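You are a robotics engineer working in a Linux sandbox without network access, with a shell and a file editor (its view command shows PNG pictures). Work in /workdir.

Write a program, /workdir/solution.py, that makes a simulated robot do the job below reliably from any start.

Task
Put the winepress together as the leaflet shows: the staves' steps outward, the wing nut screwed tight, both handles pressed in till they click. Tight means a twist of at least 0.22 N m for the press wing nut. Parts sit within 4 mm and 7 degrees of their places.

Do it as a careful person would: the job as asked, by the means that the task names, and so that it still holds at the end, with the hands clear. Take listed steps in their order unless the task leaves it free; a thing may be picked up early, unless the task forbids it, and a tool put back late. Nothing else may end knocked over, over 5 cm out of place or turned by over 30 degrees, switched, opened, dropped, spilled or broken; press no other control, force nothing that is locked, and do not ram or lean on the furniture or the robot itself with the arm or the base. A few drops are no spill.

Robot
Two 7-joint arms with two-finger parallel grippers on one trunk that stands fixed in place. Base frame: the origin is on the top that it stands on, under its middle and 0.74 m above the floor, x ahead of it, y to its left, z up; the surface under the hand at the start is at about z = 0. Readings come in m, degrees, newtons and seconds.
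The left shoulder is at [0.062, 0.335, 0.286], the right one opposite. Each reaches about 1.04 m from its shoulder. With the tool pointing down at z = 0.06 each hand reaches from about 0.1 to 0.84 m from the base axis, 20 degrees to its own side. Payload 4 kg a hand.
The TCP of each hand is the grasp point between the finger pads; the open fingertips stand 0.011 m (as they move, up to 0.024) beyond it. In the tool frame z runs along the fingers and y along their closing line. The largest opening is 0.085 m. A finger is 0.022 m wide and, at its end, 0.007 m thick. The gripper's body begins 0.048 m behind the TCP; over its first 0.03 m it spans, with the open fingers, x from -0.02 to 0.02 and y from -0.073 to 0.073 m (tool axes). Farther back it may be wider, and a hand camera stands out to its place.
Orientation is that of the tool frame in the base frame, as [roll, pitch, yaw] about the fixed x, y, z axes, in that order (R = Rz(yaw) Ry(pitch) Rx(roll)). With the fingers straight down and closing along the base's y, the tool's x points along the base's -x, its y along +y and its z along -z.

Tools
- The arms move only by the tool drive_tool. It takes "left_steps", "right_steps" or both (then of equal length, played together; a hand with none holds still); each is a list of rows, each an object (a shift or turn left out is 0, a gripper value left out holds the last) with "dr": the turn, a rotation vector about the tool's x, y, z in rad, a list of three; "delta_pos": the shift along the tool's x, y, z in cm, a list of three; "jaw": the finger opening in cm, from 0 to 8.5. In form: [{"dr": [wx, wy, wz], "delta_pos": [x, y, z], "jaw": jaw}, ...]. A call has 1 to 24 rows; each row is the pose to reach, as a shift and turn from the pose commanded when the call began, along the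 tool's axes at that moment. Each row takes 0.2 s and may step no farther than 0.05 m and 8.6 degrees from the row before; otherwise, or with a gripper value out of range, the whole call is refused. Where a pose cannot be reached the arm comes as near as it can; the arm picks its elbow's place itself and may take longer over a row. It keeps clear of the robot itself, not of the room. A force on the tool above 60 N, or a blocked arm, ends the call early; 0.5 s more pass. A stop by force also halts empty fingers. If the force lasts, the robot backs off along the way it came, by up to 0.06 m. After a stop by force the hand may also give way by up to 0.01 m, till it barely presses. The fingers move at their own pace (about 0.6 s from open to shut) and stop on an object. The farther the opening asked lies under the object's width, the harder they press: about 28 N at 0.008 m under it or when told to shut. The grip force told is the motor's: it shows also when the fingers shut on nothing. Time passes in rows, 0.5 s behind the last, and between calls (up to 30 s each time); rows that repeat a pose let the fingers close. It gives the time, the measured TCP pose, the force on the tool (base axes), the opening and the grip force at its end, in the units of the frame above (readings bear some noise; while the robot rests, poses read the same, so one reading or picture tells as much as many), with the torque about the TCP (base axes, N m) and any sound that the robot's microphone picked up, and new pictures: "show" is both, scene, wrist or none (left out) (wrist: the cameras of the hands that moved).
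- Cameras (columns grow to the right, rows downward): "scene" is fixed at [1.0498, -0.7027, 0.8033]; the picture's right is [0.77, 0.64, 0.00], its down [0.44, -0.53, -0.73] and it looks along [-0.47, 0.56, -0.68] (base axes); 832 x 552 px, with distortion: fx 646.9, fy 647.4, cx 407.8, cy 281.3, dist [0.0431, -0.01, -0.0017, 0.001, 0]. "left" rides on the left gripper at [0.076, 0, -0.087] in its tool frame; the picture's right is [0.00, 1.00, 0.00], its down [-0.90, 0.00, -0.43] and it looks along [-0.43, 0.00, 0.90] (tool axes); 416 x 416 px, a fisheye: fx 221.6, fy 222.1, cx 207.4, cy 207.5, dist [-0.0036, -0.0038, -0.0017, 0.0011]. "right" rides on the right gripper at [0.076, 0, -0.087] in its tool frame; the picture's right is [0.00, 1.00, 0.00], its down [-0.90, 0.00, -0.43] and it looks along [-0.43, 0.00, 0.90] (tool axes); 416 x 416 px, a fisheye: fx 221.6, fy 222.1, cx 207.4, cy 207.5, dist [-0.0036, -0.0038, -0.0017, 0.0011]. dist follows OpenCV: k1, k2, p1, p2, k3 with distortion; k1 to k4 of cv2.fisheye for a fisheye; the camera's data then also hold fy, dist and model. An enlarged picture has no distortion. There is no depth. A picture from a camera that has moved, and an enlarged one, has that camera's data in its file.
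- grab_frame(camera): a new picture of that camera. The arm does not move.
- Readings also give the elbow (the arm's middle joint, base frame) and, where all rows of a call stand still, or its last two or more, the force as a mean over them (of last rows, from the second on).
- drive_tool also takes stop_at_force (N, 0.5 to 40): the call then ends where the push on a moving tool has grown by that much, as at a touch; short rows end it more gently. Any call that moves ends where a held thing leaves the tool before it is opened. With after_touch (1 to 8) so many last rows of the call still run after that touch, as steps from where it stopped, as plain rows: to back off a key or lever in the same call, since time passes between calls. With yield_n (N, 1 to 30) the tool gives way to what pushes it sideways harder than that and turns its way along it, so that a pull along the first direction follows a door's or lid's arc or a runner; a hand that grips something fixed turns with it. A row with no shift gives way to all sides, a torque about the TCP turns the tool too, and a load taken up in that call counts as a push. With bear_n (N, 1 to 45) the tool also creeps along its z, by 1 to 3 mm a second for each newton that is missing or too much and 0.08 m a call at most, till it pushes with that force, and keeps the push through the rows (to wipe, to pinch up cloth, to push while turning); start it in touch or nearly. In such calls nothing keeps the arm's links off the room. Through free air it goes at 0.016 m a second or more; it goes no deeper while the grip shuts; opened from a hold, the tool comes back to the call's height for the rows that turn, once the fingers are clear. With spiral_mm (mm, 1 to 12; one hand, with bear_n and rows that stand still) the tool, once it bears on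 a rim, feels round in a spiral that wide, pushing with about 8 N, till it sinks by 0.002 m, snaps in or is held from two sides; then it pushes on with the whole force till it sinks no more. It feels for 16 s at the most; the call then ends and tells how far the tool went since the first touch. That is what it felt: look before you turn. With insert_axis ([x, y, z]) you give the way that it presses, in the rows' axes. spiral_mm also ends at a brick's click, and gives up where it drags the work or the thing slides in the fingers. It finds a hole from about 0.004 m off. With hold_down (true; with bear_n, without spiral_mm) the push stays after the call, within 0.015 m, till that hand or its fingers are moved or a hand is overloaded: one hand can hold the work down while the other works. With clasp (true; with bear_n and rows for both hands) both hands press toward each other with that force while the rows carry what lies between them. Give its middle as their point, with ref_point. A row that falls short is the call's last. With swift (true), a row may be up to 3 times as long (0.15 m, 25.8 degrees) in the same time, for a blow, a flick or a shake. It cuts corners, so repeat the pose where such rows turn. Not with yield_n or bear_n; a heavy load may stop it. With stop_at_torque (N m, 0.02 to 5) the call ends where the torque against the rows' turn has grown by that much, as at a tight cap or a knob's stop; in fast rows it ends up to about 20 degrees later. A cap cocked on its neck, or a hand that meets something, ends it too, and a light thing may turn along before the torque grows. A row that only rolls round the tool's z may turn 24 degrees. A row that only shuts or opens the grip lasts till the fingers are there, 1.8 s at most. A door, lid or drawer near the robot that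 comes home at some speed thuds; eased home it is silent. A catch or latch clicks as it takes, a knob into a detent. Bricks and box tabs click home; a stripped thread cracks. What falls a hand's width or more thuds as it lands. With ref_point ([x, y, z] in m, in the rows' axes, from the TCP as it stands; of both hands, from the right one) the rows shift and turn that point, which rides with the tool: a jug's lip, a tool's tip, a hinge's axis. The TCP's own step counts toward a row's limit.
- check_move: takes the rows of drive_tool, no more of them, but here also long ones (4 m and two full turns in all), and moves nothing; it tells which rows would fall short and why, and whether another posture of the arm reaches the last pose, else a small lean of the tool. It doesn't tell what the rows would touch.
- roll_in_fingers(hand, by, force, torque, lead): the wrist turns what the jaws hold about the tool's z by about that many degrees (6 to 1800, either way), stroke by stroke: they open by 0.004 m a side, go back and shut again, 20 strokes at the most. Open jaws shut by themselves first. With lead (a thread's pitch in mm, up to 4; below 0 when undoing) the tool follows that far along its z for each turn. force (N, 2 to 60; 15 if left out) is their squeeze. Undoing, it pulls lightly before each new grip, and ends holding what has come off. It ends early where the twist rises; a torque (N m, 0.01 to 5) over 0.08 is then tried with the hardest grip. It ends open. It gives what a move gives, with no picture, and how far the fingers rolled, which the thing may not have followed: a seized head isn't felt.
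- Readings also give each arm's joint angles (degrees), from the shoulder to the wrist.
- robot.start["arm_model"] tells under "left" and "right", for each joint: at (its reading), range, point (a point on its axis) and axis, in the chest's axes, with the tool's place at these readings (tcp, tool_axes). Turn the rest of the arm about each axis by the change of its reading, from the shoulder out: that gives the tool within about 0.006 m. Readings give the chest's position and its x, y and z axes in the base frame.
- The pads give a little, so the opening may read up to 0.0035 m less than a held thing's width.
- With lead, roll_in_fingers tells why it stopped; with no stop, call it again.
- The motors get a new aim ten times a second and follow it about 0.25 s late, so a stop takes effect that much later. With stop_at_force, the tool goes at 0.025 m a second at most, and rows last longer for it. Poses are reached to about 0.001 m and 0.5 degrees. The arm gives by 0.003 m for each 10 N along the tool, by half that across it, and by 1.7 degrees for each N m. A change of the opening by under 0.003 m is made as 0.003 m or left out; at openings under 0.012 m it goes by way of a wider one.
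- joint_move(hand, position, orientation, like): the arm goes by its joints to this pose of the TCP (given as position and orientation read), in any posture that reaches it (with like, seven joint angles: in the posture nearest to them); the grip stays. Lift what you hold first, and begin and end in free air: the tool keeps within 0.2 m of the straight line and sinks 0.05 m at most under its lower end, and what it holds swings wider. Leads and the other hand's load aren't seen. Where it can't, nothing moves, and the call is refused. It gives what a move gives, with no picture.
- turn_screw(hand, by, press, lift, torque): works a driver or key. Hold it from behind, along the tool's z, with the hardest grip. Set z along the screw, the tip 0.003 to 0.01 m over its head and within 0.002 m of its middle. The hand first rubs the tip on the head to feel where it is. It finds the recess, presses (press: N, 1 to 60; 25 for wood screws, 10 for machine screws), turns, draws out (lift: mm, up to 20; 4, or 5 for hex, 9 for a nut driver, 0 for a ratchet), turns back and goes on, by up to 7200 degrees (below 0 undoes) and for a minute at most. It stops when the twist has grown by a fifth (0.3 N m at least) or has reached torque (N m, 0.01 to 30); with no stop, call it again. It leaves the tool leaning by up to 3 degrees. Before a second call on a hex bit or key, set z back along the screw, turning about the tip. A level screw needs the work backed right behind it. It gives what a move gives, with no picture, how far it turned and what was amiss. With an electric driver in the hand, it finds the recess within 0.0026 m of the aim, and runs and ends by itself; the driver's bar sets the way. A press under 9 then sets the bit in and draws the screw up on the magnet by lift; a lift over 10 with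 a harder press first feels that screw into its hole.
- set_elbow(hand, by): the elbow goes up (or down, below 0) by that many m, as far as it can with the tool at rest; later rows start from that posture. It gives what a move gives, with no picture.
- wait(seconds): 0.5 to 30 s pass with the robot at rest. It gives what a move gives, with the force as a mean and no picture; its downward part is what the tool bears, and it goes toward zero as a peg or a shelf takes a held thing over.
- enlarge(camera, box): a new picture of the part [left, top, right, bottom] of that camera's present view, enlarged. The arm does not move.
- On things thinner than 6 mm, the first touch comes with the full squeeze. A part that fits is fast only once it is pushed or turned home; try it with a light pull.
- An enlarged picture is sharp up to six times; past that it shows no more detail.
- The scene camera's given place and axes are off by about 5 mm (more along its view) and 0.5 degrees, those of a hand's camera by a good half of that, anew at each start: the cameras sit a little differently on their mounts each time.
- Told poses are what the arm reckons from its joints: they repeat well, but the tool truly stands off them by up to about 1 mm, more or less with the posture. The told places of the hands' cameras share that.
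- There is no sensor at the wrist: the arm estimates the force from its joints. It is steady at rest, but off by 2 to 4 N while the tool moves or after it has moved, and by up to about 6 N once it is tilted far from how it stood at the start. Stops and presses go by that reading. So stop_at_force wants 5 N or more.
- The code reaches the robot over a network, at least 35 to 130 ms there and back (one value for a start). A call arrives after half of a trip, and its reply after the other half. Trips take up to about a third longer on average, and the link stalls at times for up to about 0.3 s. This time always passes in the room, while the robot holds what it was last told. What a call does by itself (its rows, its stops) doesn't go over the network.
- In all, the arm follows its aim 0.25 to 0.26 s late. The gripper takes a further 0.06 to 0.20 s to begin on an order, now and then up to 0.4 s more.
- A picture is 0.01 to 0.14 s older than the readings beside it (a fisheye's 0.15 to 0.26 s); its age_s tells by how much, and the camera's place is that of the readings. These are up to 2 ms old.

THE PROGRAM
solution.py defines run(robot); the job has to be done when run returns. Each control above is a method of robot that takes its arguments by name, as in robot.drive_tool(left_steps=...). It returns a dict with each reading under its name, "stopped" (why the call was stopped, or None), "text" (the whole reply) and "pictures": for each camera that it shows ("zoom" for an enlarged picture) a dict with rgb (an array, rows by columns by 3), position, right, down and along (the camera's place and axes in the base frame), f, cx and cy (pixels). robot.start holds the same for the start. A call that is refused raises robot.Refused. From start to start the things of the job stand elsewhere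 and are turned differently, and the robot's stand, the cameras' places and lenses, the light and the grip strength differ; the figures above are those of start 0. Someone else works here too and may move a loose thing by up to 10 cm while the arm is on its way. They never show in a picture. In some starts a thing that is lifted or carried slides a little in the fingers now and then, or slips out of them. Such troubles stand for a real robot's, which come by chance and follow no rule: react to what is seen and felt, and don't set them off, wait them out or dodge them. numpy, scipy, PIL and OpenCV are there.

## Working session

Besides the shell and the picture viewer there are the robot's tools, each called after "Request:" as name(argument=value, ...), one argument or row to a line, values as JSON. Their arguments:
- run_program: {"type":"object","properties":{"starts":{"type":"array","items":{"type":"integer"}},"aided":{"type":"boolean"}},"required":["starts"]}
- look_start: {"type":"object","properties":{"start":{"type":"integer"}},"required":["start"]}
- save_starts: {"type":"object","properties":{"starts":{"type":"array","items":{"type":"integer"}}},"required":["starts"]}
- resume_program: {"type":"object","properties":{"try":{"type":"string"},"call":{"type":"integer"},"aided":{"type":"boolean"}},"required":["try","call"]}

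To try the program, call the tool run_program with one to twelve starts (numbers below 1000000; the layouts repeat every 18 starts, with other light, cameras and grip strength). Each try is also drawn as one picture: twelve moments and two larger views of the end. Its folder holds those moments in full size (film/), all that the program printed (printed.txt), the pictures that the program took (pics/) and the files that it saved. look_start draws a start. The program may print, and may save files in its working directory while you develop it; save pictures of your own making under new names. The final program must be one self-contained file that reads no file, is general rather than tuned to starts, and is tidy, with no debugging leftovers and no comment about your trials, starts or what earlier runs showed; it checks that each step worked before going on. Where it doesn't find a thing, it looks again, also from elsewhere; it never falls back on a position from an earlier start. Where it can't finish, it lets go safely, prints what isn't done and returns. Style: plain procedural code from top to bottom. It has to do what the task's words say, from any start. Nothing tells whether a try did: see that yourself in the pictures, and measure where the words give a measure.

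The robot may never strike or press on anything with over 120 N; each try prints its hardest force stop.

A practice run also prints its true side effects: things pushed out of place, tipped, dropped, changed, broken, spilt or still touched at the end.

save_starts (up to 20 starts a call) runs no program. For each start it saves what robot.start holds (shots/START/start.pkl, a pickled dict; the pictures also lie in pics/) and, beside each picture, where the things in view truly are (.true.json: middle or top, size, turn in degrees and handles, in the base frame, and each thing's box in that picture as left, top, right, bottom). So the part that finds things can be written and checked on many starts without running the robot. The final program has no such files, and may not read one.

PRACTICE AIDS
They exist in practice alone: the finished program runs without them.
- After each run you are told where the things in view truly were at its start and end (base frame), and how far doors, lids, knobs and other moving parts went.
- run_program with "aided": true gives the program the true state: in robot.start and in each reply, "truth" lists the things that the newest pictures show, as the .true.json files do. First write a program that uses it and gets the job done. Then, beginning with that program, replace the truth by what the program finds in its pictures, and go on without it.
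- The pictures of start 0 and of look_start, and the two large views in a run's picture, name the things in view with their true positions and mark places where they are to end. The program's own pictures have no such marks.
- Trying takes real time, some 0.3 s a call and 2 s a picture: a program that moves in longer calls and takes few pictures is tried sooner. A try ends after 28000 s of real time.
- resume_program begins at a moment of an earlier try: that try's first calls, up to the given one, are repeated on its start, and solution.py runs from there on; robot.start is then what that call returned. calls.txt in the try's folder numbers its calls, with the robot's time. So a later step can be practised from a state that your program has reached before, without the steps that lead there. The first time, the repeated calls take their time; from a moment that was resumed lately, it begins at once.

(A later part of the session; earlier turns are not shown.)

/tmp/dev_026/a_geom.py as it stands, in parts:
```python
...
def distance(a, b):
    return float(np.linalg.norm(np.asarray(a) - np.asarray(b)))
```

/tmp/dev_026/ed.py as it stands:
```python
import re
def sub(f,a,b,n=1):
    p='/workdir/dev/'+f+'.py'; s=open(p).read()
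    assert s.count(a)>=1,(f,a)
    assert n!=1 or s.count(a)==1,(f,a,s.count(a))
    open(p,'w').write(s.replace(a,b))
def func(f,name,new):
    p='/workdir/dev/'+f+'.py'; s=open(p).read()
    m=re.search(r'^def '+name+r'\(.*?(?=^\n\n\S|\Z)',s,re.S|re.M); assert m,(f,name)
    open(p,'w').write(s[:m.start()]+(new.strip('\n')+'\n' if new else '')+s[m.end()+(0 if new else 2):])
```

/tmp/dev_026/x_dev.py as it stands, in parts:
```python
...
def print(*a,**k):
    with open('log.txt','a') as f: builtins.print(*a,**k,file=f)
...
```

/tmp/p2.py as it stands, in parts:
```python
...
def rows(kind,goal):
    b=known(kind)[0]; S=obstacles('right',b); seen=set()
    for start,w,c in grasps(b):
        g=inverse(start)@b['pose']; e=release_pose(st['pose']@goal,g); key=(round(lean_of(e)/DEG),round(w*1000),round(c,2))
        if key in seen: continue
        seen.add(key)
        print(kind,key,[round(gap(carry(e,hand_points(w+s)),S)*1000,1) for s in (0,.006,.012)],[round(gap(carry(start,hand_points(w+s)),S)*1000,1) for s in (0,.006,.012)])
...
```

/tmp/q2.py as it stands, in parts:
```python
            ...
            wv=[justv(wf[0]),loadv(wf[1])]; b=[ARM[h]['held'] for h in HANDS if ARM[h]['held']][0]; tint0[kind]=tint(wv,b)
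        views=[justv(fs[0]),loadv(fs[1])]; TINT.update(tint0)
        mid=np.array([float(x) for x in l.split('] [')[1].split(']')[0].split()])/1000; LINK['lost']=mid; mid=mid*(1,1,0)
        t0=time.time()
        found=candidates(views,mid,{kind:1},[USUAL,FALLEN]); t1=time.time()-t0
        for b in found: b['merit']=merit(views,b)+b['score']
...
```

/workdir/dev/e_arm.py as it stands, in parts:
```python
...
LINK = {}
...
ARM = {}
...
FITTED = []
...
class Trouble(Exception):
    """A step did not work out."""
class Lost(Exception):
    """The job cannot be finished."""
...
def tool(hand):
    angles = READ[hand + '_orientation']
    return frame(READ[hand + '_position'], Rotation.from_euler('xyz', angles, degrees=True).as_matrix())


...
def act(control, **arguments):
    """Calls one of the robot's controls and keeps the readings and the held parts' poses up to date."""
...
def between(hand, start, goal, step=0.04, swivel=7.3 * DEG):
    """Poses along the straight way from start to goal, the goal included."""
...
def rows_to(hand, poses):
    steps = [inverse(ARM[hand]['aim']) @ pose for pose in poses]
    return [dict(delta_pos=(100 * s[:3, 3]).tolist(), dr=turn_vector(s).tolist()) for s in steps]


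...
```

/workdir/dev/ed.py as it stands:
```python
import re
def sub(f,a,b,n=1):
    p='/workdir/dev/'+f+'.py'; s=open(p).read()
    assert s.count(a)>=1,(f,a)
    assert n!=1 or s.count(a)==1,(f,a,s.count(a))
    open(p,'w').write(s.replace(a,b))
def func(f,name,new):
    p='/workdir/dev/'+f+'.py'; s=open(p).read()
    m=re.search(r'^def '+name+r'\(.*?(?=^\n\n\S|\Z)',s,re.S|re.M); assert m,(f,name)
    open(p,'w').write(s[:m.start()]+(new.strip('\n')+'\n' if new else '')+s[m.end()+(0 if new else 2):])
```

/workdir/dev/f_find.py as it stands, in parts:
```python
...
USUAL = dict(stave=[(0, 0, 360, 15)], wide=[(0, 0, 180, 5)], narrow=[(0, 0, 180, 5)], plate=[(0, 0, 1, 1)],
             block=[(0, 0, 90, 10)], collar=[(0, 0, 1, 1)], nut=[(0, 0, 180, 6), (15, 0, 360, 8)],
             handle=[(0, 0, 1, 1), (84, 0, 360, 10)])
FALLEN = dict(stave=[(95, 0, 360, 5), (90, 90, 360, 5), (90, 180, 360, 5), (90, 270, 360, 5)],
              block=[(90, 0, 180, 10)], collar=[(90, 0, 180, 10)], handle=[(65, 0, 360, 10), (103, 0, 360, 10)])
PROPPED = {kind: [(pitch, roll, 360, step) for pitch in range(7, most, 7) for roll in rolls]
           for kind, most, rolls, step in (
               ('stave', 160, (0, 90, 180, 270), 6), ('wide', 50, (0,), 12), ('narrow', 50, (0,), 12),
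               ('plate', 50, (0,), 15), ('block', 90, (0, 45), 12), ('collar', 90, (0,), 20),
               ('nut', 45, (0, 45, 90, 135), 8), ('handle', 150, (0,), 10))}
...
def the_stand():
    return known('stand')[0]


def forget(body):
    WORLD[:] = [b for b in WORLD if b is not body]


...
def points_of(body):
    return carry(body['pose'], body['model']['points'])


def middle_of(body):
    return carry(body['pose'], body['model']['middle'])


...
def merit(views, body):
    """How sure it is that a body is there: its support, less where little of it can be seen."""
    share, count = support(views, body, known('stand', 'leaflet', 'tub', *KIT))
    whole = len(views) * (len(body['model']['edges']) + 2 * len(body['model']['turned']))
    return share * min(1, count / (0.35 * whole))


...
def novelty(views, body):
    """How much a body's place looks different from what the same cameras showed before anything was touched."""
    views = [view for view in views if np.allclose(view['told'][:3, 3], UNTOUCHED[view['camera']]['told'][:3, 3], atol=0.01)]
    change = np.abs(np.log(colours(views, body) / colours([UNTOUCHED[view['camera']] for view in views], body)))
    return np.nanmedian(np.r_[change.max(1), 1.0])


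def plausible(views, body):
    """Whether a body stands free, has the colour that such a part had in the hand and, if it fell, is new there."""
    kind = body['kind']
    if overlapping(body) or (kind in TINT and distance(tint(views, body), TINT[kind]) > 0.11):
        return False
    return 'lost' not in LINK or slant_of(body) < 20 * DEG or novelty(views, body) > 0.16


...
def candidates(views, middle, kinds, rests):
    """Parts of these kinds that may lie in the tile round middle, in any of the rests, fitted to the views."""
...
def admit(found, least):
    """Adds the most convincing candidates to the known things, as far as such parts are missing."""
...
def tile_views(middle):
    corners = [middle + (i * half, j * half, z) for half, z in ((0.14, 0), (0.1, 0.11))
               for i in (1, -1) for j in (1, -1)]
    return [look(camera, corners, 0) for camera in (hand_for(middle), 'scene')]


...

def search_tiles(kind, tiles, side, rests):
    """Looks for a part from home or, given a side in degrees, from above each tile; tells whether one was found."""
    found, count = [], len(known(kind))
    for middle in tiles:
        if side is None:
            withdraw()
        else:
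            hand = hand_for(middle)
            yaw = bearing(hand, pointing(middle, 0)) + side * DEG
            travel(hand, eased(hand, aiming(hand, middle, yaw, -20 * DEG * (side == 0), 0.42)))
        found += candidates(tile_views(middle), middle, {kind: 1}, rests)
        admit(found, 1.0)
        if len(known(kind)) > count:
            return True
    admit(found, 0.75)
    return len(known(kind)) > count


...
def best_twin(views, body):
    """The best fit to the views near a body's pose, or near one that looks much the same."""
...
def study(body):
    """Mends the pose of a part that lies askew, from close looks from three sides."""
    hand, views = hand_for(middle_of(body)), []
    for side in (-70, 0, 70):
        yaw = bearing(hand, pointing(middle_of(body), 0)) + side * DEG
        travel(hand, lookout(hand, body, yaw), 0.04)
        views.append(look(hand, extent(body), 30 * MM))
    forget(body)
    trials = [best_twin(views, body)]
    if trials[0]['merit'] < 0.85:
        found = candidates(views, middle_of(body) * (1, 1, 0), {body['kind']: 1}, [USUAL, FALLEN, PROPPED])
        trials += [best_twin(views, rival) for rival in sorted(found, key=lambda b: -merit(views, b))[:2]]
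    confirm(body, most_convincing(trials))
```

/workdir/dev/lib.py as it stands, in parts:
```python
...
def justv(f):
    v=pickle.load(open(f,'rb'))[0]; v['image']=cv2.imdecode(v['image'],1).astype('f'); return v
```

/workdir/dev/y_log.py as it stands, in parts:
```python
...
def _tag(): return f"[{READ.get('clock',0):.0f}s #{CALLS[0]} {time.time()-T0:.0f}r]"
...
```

View /workdir/pics/mb.png

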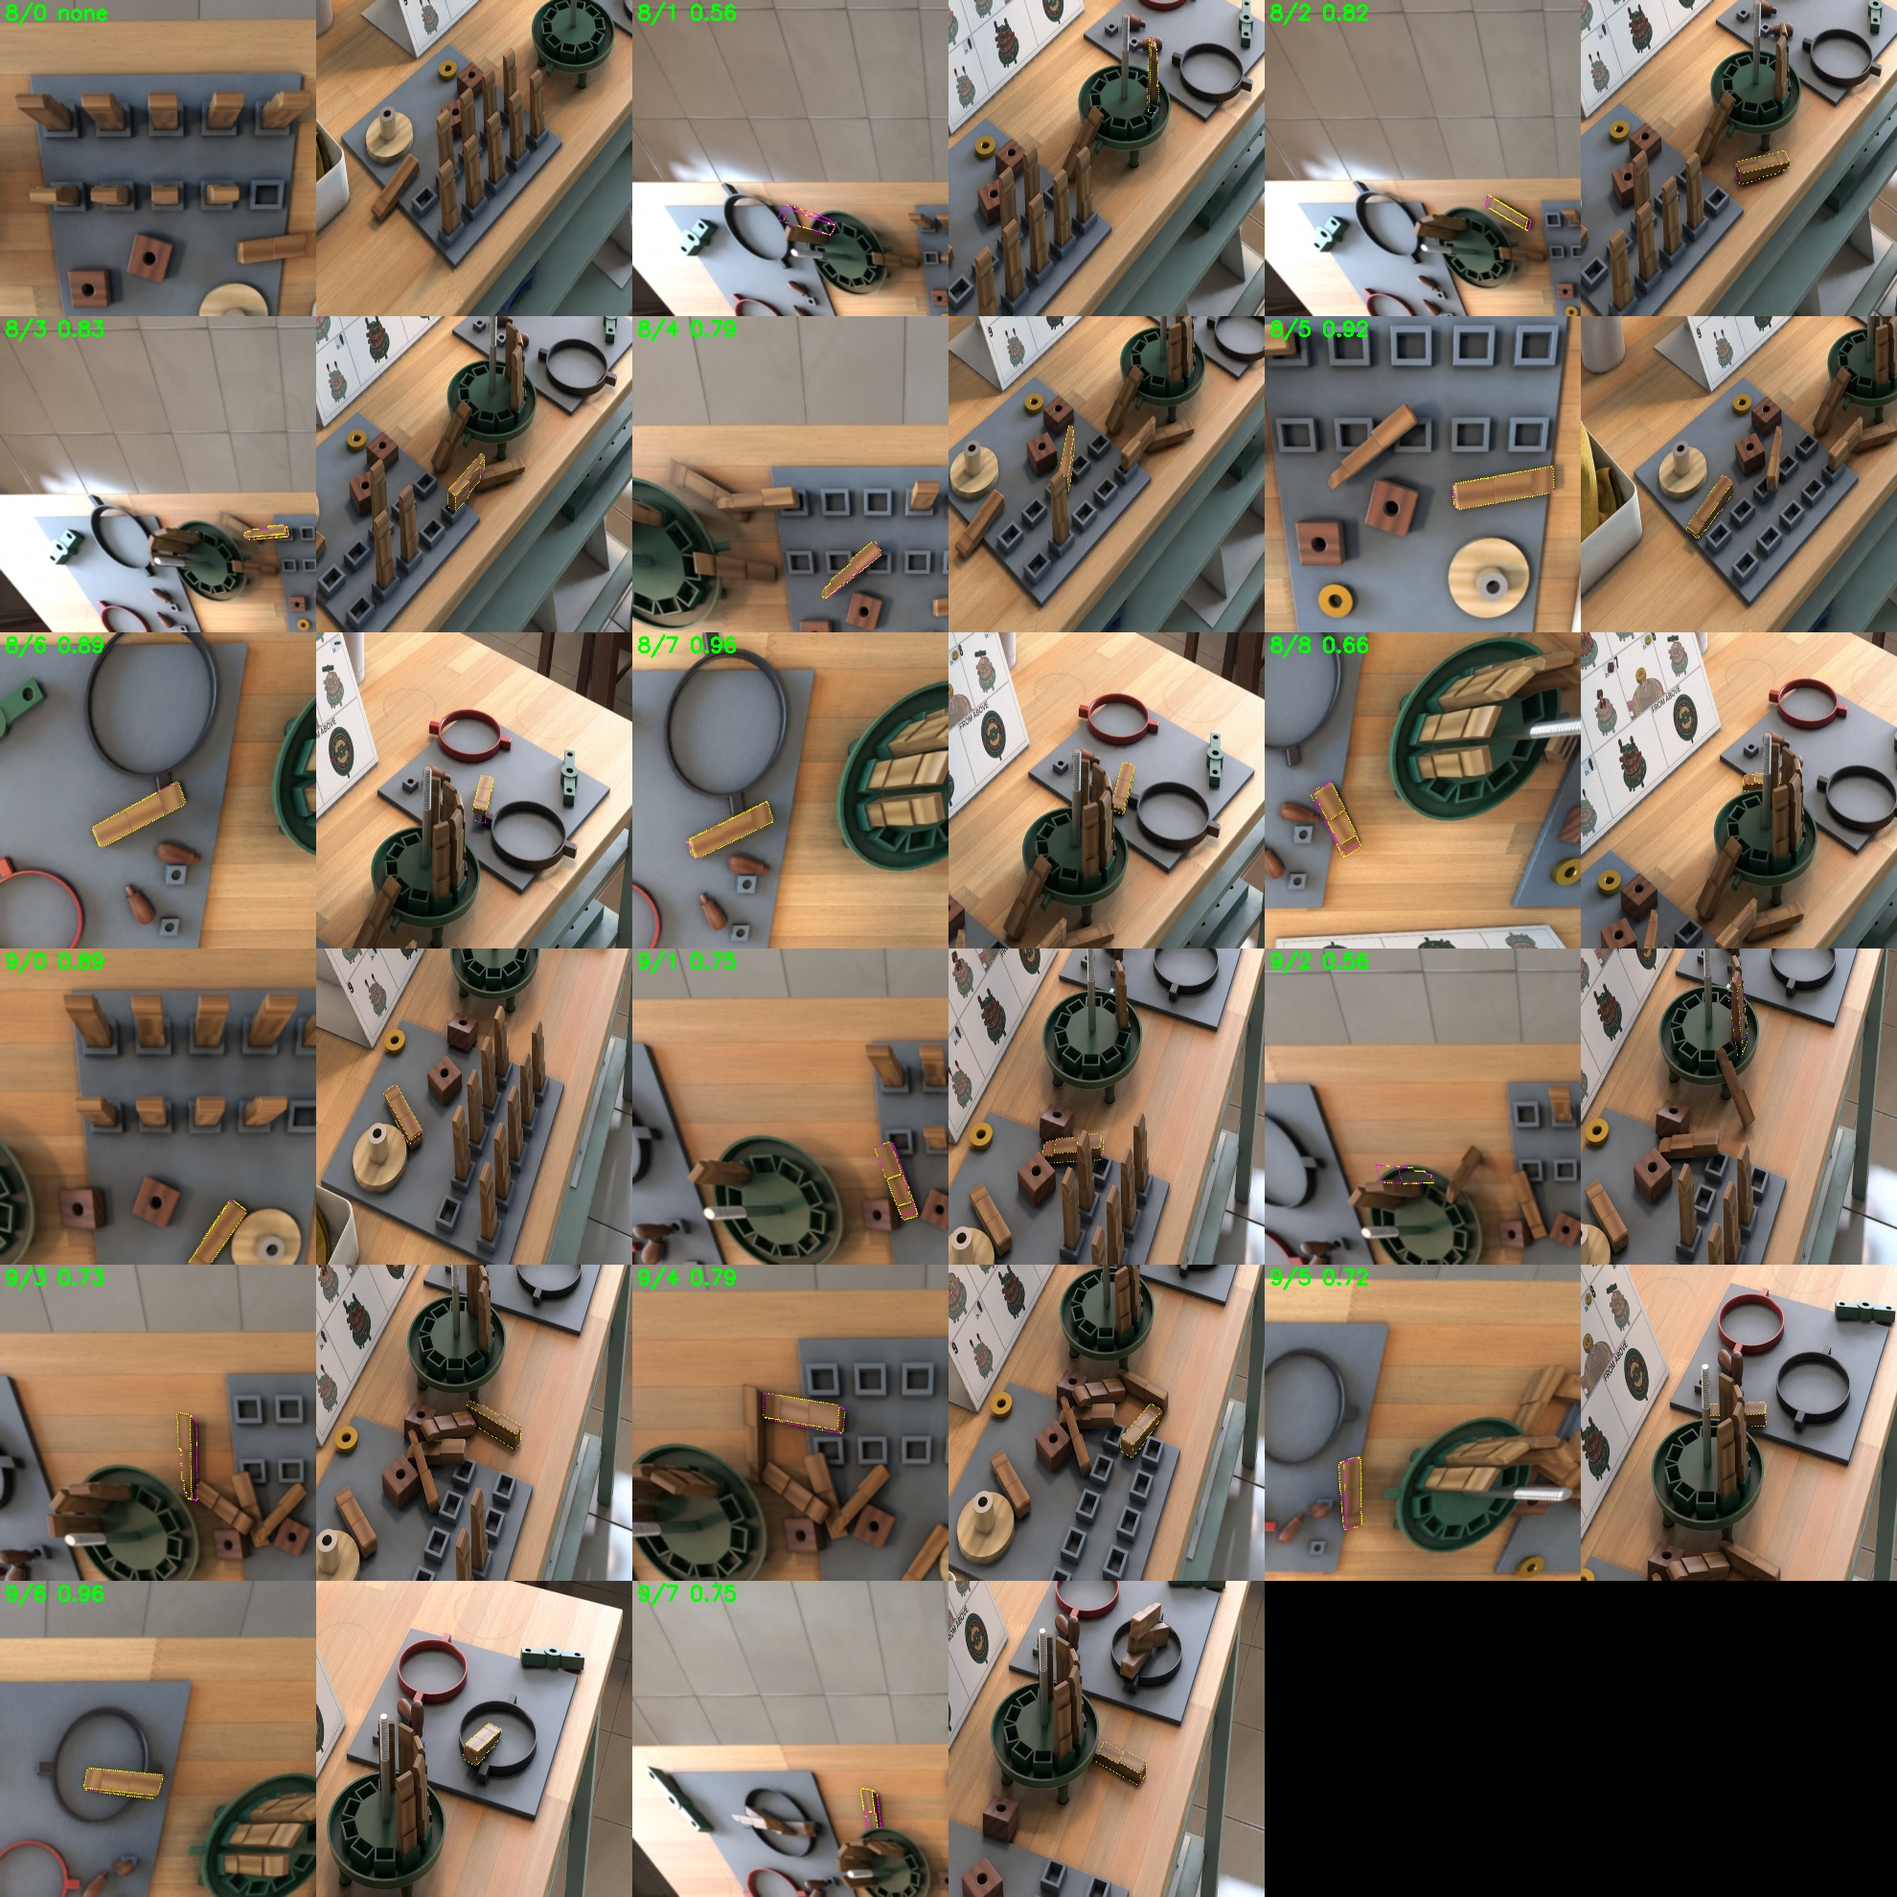

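```bash
cd /workdir; cat > /tmp/e7.py <<'E'
exec(open('/workdir/dev/ed.py').read())
sub('f_find',"novelty(views, body) > 0.16","novelty(views, body) > 0.1")
sub('f_find','''def search_tiles(kind, tiles, side, rests):''','''def best_candidates(views, middle, kind, rests):
    """The two most convincing candidates of a kind that lie apart in a tile, each fitted closely."""
    best = []
    for body in sorted(candidates(views, middle, {kind: 1}, rests), key=lambda b: -merit(views, b) - b['score']):
        if len(best) < 2 and all(distance(middle_of(body), middle_of(rival)) > 0.02 for rival in best):
            best.append(body)
    return [best_twin(views, body) for body in best]


def search_tiles(kind, tiles, side, rests):''')
sub('f_find',"found += candidates(tile_views(middle), middle, {kind: 1}, rests)","found += best_candidates(tile_views(middle), middle, kind, rests)")
sub('f_find',"    admit(found, 0.75)\n","    admit(found, 0.8)\n")
sub('f_find','''        found = candidates(views, middle_of(body) * (1, 1, 0), {body['kind']: 1}, [USUAL, FALLEN, PROPPED])
        trials += [best_twin(views, rival) for rival in sorted(found, key=lambda b: -merit(views, b))[:2]]
''','''        trials += best_candidates(views, middle_of(body) * (1, 1, 0), body['kind'], [USUAL, FALLEN, PROPPED])
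''')
E
python3 /tmp/e7.py
python3 - <<'E'
s=open('/tmp/q2.py').read()
s=s.replace("        views=[justv(fs[0])","        if len(fs)<2 or (k,int(m[1])) not in [(8,1),(9,2),(1,11),(1,12),(6,14),(9,12),(8,0),(6,6)]: continue\n        views=[justv(fs[0])")
s=s.replace("candidates(views,mid,{kind:1},[USUAL,FALLEN])","best_candidates(views,mid,kind,[USUAL,FALLEN,PROPPED])")
open('/tmp/q4.py','w').write(s)
E
rm -f /tmp/q2_*; (OMP_NUM_THREADS=1 timeout 560 python3 /tmp/q4.py a 1 8 > /tmp/q2a.txt 2>&1 &) ; OMP_NUM_THREADS=1 timeout 560 python3 /tmp/q4.py b 6 9 > /tmp/q2b.txt 2>&1; sleep 15; cat /tmp/q2a.txt /tmp/q2b.txt;  python3 - <<'E'
import cv2,glob,numpy as np
fs=sorted(glob.glob(f'/tmp/q2_*.jpg'))
ims=[cv2.imread(f) for f in fs]
while len(ims)%2: ims.append(ims[0]*0)
cv2.imwrite(f'/workdir/pics/m.png',np.vstack([np.hstack(ims[i:i+2]) for i in range(0,len(ims),2)]))
E
```

```text
1 11 narrow 15s (436,188,24;t12|1.06 n0.68) (432,96,114;t50|0.61 n0.19)
1 12 plate 5s (468,-229,46;t20|1.32 n0.43)
8 0 stave 95s (528,-280,97;t133|0.74 n0.19) (592,-389,102;t152|0.66 n0.16)
8 1 stave 91s (557,-111,41;t46|1.00 n0.50) (497,5,91;t129|0.69 n0.23)
6 6 stave 92s (592,-234,90;t130|0.74 n0.46) (542,-223,97;t158|0.73 n0.23)
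6 14 block 13s (577,-142,30;t43|0.96 n0.56) (579,-158,46;t83|0.64 n0.73)
9 2 stave 93s (609,-148,52;t32|0.87 n0.59) (609,-141,38;t157|0.77 n0.54)
9 12 plate 6s (486,-344,44;t19|1.27 n0.38) (551,-157,86;t38|0.56 n0.24)
```

View /workdir/pics/m.png

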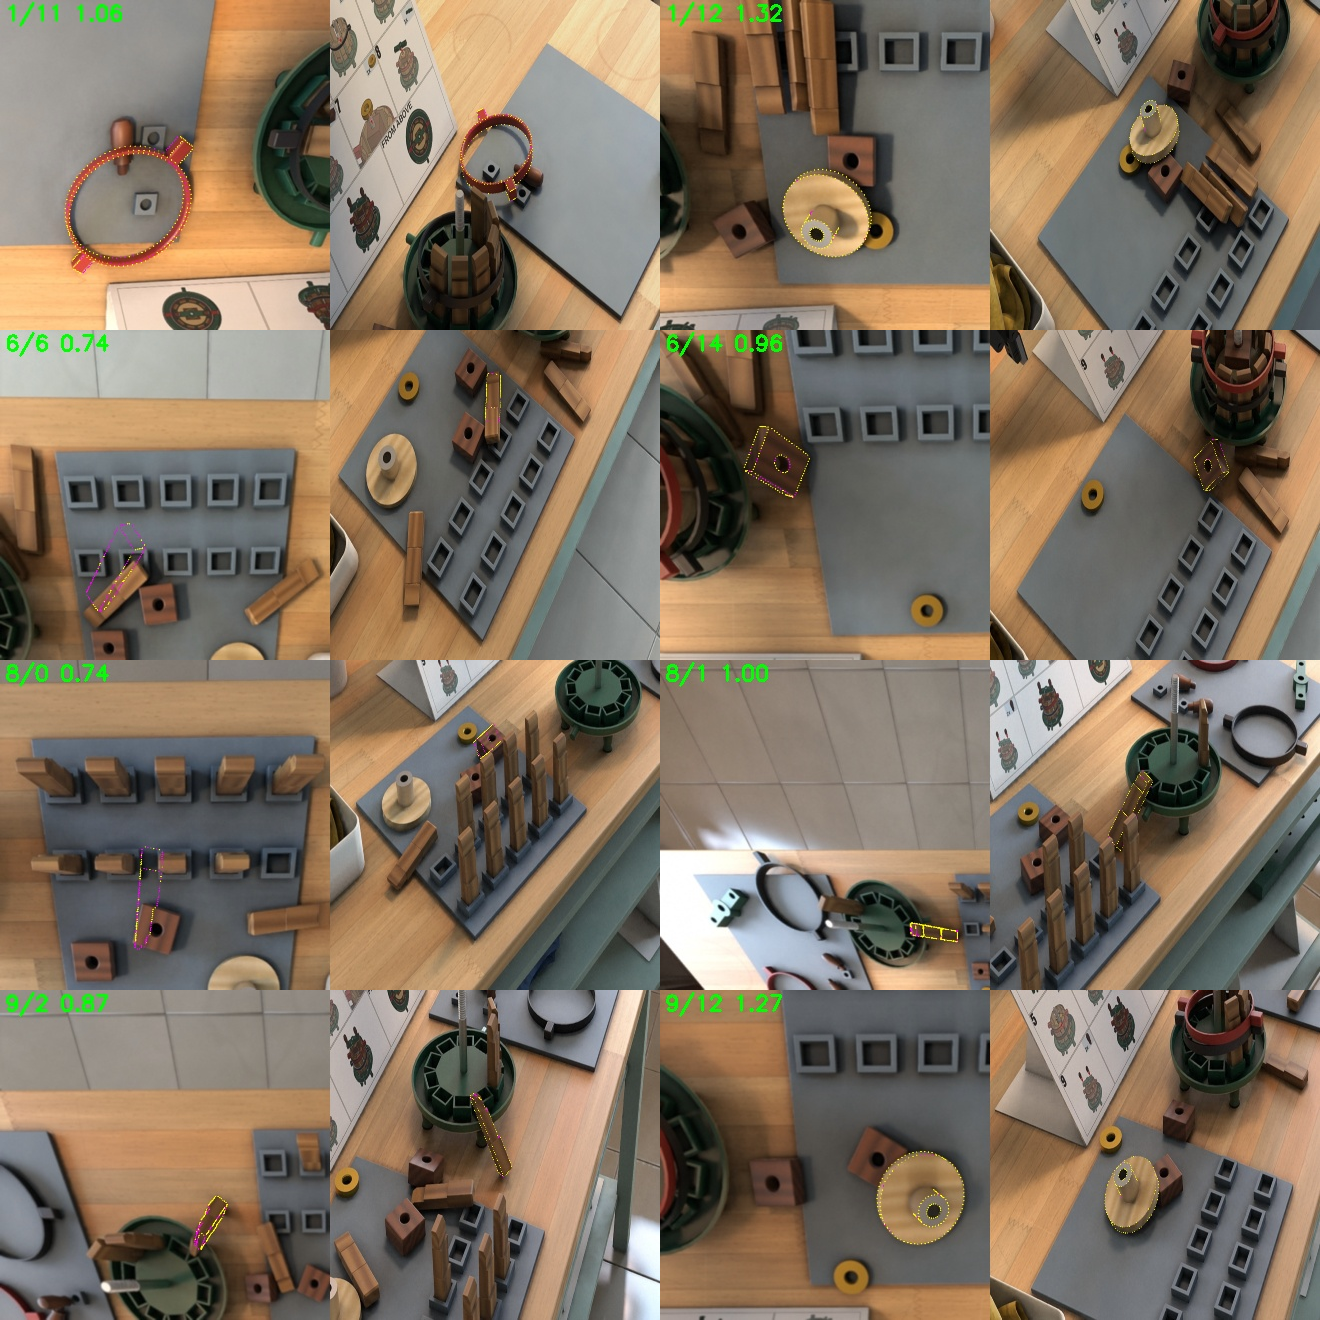

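```bash
cd /workdir; cat > dev/z_drop.py <<'E'


ORDER=['stave']*4
RNG=np.random.RandomState(); DROPPED={}; LEFT=[None]
_go0=go
def go(hand,*goals,jaw=None,step=0.04):
    arm=ARM[hand]; k=len(FITTED)
    if arm['held'] and goals and sys._getframe(1).f_code.co_name in('cross','take') and k not in DROPPED:
        if LEFT[0] is None: LEFT[0]=RNG.uniform(0.015,0.2)
        poses,start=[],arm['aim']
        for g in goals: poses+=between(hand,start,g,step); start=g
        prev=arm['aim']
        for i,p in enumerate(poses[:21]):
            LEFT[0]-=distance(p[:3,3],prev[:3,3]); prev=p
            if LEFT[0]<0:
                LEFT[0]=None; DROPPED[k]=1; part=poses[:i+3]; rows=rows_to(hand,part); rows[i]['jaw']=min(8.5,100*arm['width']+.6)
                lost=arm['held']; act('drive_tool',**{hand+'_steps':rows}); arm['aim']=tool(hand); arm['held']=None
                forget(lost); LINK['lost']=middle_of(lost); print('DROP',k,lost['kind'],_tag(),middle_of(lost)*1000,'low',round(points_of(lost)[:,2].min()*1000),'r',round(distance(middle_of(lost)[:2],the_stand()['pose'][:2,3])*1000))
                SNAP.append(k)
                raise Trouble('dropped on purpose')
    return _go0(hand,*goals,jaw=jaw,step=step)
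SNAP=[]
_fp0=find_press
def find_press():
    _fp0()
    if SNAP:
        m=LINK['lost']*(1,1,0); v=tile_views(m)
        cv2.imwrite(f'drop{SNAP.pop():02d}.jpg',np.hstack([cv2.resize(np.clip(x['image'],0,255).astype('u1')[...,::-1],(416,416)) for x in v]))
_add0=add_part
def add_part(kind):
    if time.time()-T0>LIMIT: raise Lost('test time is up')
    return _add0(kind)
_st0=search_tiles
def search_tiles(*a):
    if time.time()-T0>LIMIT: raise Lost('test time is up')
    return _st0(*a)
LIMIT=4200
_build0=build
def build(kind):
    LEFT[0]=None
    _build0(kind)
E
EXTRA=z_drop dev/mk; cat dev/sm
```

```text
2259 lines
#!/bin/bash
cd /workdir/runs
for d in $1_start*; do echo "#### $d $(grep -c 'push_in' $d/log.txt) spirals; sight min $(grep '^  sight' $d/log.txt | awk '{print $NF}' | sort -n | head -1); $(grep -o 'tighten True.*' $d/log.txt)"; grep -E "^== |Trying|Stopped|^END|Traceback|Error|could not|RELAY|PUT BACK" $d/log.txt | grep -v "^== " -B1 | grep -v '^--' | cut -c1-150; done
```

Request:
run_program(
  starts=[11,12,14,15],
  aided=true,
)

```text
start 11: the program ran to its end; ended at 850 s after 408 calls; force stops 0; side effects: none; picture: runs/028_start11/film.png
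truly, at the start (base frame, m): winepress stand middle [0.513, -0.011, 0.088], turned 9.0 degrees; oak stave middle [0.635, -0.417, 0.058], turned 0.0 degrees; oak stave middle [0.635, -0.361, 0.058], turned 0.0 degrees; oak stave middle [0.635, -0.305, 0.058], turned 0.0 degrees; oak stave middle [0.635, -0.249, 0.058], turned 0.0 degrees; oak stave middle [0.635, -0.193, 0.058], turned 0.0 degrees; oak stave middle [0.565, -0.417, 0.058], turned 0.0 degrees; oak stave middle [0.565, -0.361, 0.058], turned 0.0 degrees; oak stave middle [0.565, -0.305, 0.058], turned 0.0 degrees; oak stave middle [0.565, -0.249, 0.058], turned 0.0 degrees; oak stave middle [0.565, -0.193, 0.058], turned 0.0 degrees; press plate middle [0.425, -0.387, 0.031], turned 90.0 degrees; press block middle [0.517, -0.312, 0.021], turned 15.0 degrees; press block middle [0.465, -0.207, 0.021], turned 90.0 degrees; thrust collar middle [0.387, -0.294, 0.013], turned 125.0 degrees; wide hoop middle [0.615, 0.254, 0.015], turned 176.0 degrees
truly, at the end (base frame, m): winepress stand middle [0.513, -0.011, 0.088], turned 9.0 degrees; oak stave middle [0.635, -0.417, 0.058], turned 0.0 degrees; oak stave middle [0.635, -0.361, 0.058], turned 0.0 degrees; oak stave middle [0.635, -0.305, 0.058], turned 0.0 degrees; oak stave middle [0.635, -0.249, 0.058], turned 0.0 degrees; oak stave middle [0.561, -0.027, 0.086], turned -27.0 degrees; oak stave middle [0.551, 0.037, 0.086], turned 45.0 degrees; oak stave middle [0.565, -0.361, 0.058], turned 0.0 degrees; oak stave middle [0.52, 0.053, 0.086], turned 81.0 degrees; oak stave middle [0.567, 0.006, 0.086], turned 9.0 degrees; oak stave middle [0.466, -0.11, 0.008], turned 12.0 degrees; press plate middle [0.425, -0.387, 0.031], turned 90.0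 degrees; press block middle [0.517, -0.312, 0.021], turned 15.0 degrees; press block middle [0.464, -0.208, 0.021], turned 90.0 degrees; thrust collar middle [0.387, -0.294, 0.013], turned 125.0 degrees; wide hoop middle [0.615, 0.254, 0.015], turned 176.0 degrees

start 12: the program ran to its end; ended at 900 s after 439 calls; force stops 0; side effects: none; picture: runs/028_start12/film.png
truly, at the start (base frame, m): winepress stand middle [0.552, 0.03, 0.088], turned -5.0 degrees; oak stave middle [0.685, -0.367, 0.058], turned 0.0 degrees; oak stave middle [0.685, -0.311, 0.058], turned 0.0 degrees; oak stave middle [0.685, -0.255, 0.058], turned 0.0 degrees; oak stave middle [0.685, -0.199, 0.058], turned 0.0 degrees; oak stave middle [0.685, -0.143, 0.058], turned 0.0 degrees; oak stave middle [0.615, -0.367, 0.058], turned 0.0 degrees; oak stave middle [0.615, -0.311, 0.058], turned 0.0 degrees; oak stave middle [0.615, -0.255, 0.058], turned 0.0 degrees; oak stave middle [0.615, -0.199, 0.058], turned 0.0 degrees; oak stave middle [0.615, -0.143, 0.058], turned 0.0 degrees; press plate middle [0.475, -0.357, 0.031], turned -4.0 degrees; press block middle [0.53, -0.223, 0.021], turned 56.0 degrees; press block middle [0.524, -0.136, 0.021], turned 135.0 degrees; thrust collar middle [0.438, -0.249, 0.013], turned -172.0 degrees; wide hoop middle [0.66, 0.242, 0.015], turned 179.0 degrees
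truly, at the end (base frame, m): winepress stand middle [0.552, 0.03, 0.088], turned -5.0 degrees; oak stave middle [0.685, -0.367, 0.058], turned 0.0 degrees; oak stave middle [0.685, -0.311, 0.058], turned 0.0 degrees; oak stave middle [0.685, -0.255, 0.058], turned 0.0 degrees; oak stave middle [0.685, -0.199, 0.058], turned 0.0 degrees; oak stave middle [0.685, -0.143, 0.058], turned 0.0 degrees; oak stave middle [0.574, 0.09, 0.086], turned 68.0 degrees; oak stave middle [0.539, 0.093, 0.086], turned 103.0 degrees; oak stave middle [0.615, -0.255, 0.058], turned 0.0 degrees; oak stave middle [0.608, 0.034, 0.086], turned -5.0 degrees; oak stave middle [0.6, 0.068, 0.086], turned 31.0 degrees; press plate middle [0.475, -0.357, 0.031], turned -4.0 degrees; press block middle [0.53, -0.223, 0.021], turned 56.0 degrees; press block middle [0.524, -0.136, 0.021], turned 135.0 degrees; thrust collar middle [0.438, -0.249, 0.013], turned -172.0 degrees; wide hoop middle [0.66, 0.243, 0.015], turned 179.0 degrees

start 14: the program ran to its end; ended at 561 s after 305 calls; force stops 0; side effects: none; picture: runs/028_start14/film.png
truly, at the start (base frame, m): winepress stand middle [0.495, 0.044, 0.088], turned 84.0 degrees; oak stave middle [0.685, -0.367, 0.058], turned 0.0 degrees; oak stave middle [0.685, -0.311, 0.058], turned 0.0 degrees; oak stave middle [0.685, -0.255, 0.058], turned 0.0 degrees; oak stave middle [0.685, -0.199, 0.058], turned 0.0 degrees; oak stave middle [0.685, -0.143, 0.058], turned 0.0 degrees; oak stave middle [0.615, -0.367, 0.058], turned 0.0 degrees; oak stave middle [0.615, -0.311, 0.058], turned 0.0 degrees; oak stave middle [0.615, -0.255, 0.058], turned 0.0 degrees; oak stave middle [0.615, -0.199, 0.058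], turned 0.0 degrees; oak stave middle [0.615, -0.143, 0.058], turned 0.0 degrees; press plate middle [0.465, -0.335, 0.031], turned 144.0 degrees; press block middle [0.525, -0.212, 0.021], turned 123.0 degrees; press block middle [0.513, -0.12, 0.021], turned -98.0 degrees; thrust collar middle [0.367, -0.241, 0.005], turned -177.0 degrees; wide hoop middle [0.651, 0.244, 0.015], turned 3.0 degrees
truly, at the end (base frame, m): winepress stand middle [0.495, 0.044, 0.088], turned 84.0 degrees; oak stave middle [0.685, -0.367, 0.058], turned 0.0 degrees; oak stave middle [0.685, -0.311, 0.058], turned 0.0 degrees; oak stave middle [0.685, -0.255, 0.058], turned 0.0 degrees; oak stave middle [0.537, 0.023, 0.086], turned -24.0 degrees; oak stave middle [0.685, -0.143, 0.058], turned 0.0 degrees; oak stave middle [0.523, 0.087, 0.086], turned 47.0 degrees; oak stave middle [0.615, -0.299, 0.059], turned 0.0 degrees; oak stave middle [0.615, -0.255, 0.058], turned 0.0 degrees; oak stave middle [0.492, 0.101, 0.086], turned 85.0 degrees; oak stave middle [0.54, 0.057, 0.086], turned 13.0 degrees; press plate middle [0.465, -0.335, 0.031], turned 144.0 degrees; press block middle [0.516, -0.194, 0.021], turned 86.0 degrees; press block middle [0.513, -0.12, 0.021], turned -98.0 degrees; thrust collar middle [0.367, -0.241, 0.005], turned -177.0 degrees; wide hoop middle [0.651, 0.244, 0.015], turned 3.0 degrees

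start 15: the program ran to its end; ended at 1471 s after 495 calls; force stops 2, the hardest at 61 N; side effects: none; picture: runs/028_start15/film.png
truly, at the start (base frame, m): winepress stand middle [0.503, -0.034, 0.088], turned 1.0 degrees; oak stave middle [0.635, -0.417, 0.058], turned 0.0 degrees; oak stave middle [0.635, -0.361, 0.058], turned 0.0 degrees; oak stave middle [0.635, -0.305, 0.058], turned 0.0 degrees; oak stave middle [0.635, -0.249, 0.058], turned 0.0 degrees; oak stave middle [0.635, -0.193, 0.058], turned 0.0 degrees; oak stave middle [0.565, -0.417, 0.058], turned 0.0 degrees; oak stave middle [0.565, -0.361, 0.058], turned 0.0 degrees; oak stave middle [0.565, -0.305, 0.058], turned 0.0 degrees; oak stave middle [0.565, -0.249, 0.058], turned 0.0 degrees; oak stave middle [0.565, -0.193, 0.058], turned 0.0 degrees; press plate middle [0.408, -0.417, 0.031], turned -105.0 degrees; press block middle [0.447, -0.28, 0.021], turned 106.0 degrees; press block middle [0.468, -0.189, 0.021], turned -145.0 degrees; thrust collar middle [0.371, -0.299, 0.013], turned -117.0 degrees; wide hoop middle [0.595, 0.22, 0.015], turned 90.0 degrees
truly, at the end (base frame, m): winepress stand middle [0.503, -0.034, 0.088], turned 1.0 degrees; oak stave middle [0.635, -0.417, 0.058], turned 0.0 degrees; oak stave middle [0.635, -0.361, 0.058], turned 0.0 degrees; oak stave middle [0.635, -0.305, 0.058], turned 0.0 degrees; oak stave middle [0.635, -0.249, 0.058], turned 0.0 degrees; oak stave middle [0.635, -0.193, 0.058], turned 0.0 degrees; oak stave middle [0.548, 0.007, 0.086], turned 37.0 degrees; oak stave middle [0.565, -0.361, 0.058], turned 0.0 degrees; oak stave middle [0.565, -0.305, 0.058], turned 0.0 degrees; oak stave middle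 [0.565, -0.249, 0.058], turned 0.0 degrees; oak stave middle [0.558, -0.025, 0.086], turned 1.0 degrees; press plate middle [0.424, -0.372, 0.031], turned -105.0 degrees; press block middle [0.464, -0.277, 0.021], turned 94.0 degrees; press block middle [0.468, -0.189, 0.021], turned -145.0 degrees; thrust collar middle [0.371, -0.299, 0.013], turned -117.0 degrees; wide hoop middle [0.609, 0.22, 0.015], turned 100.0 degrees
```

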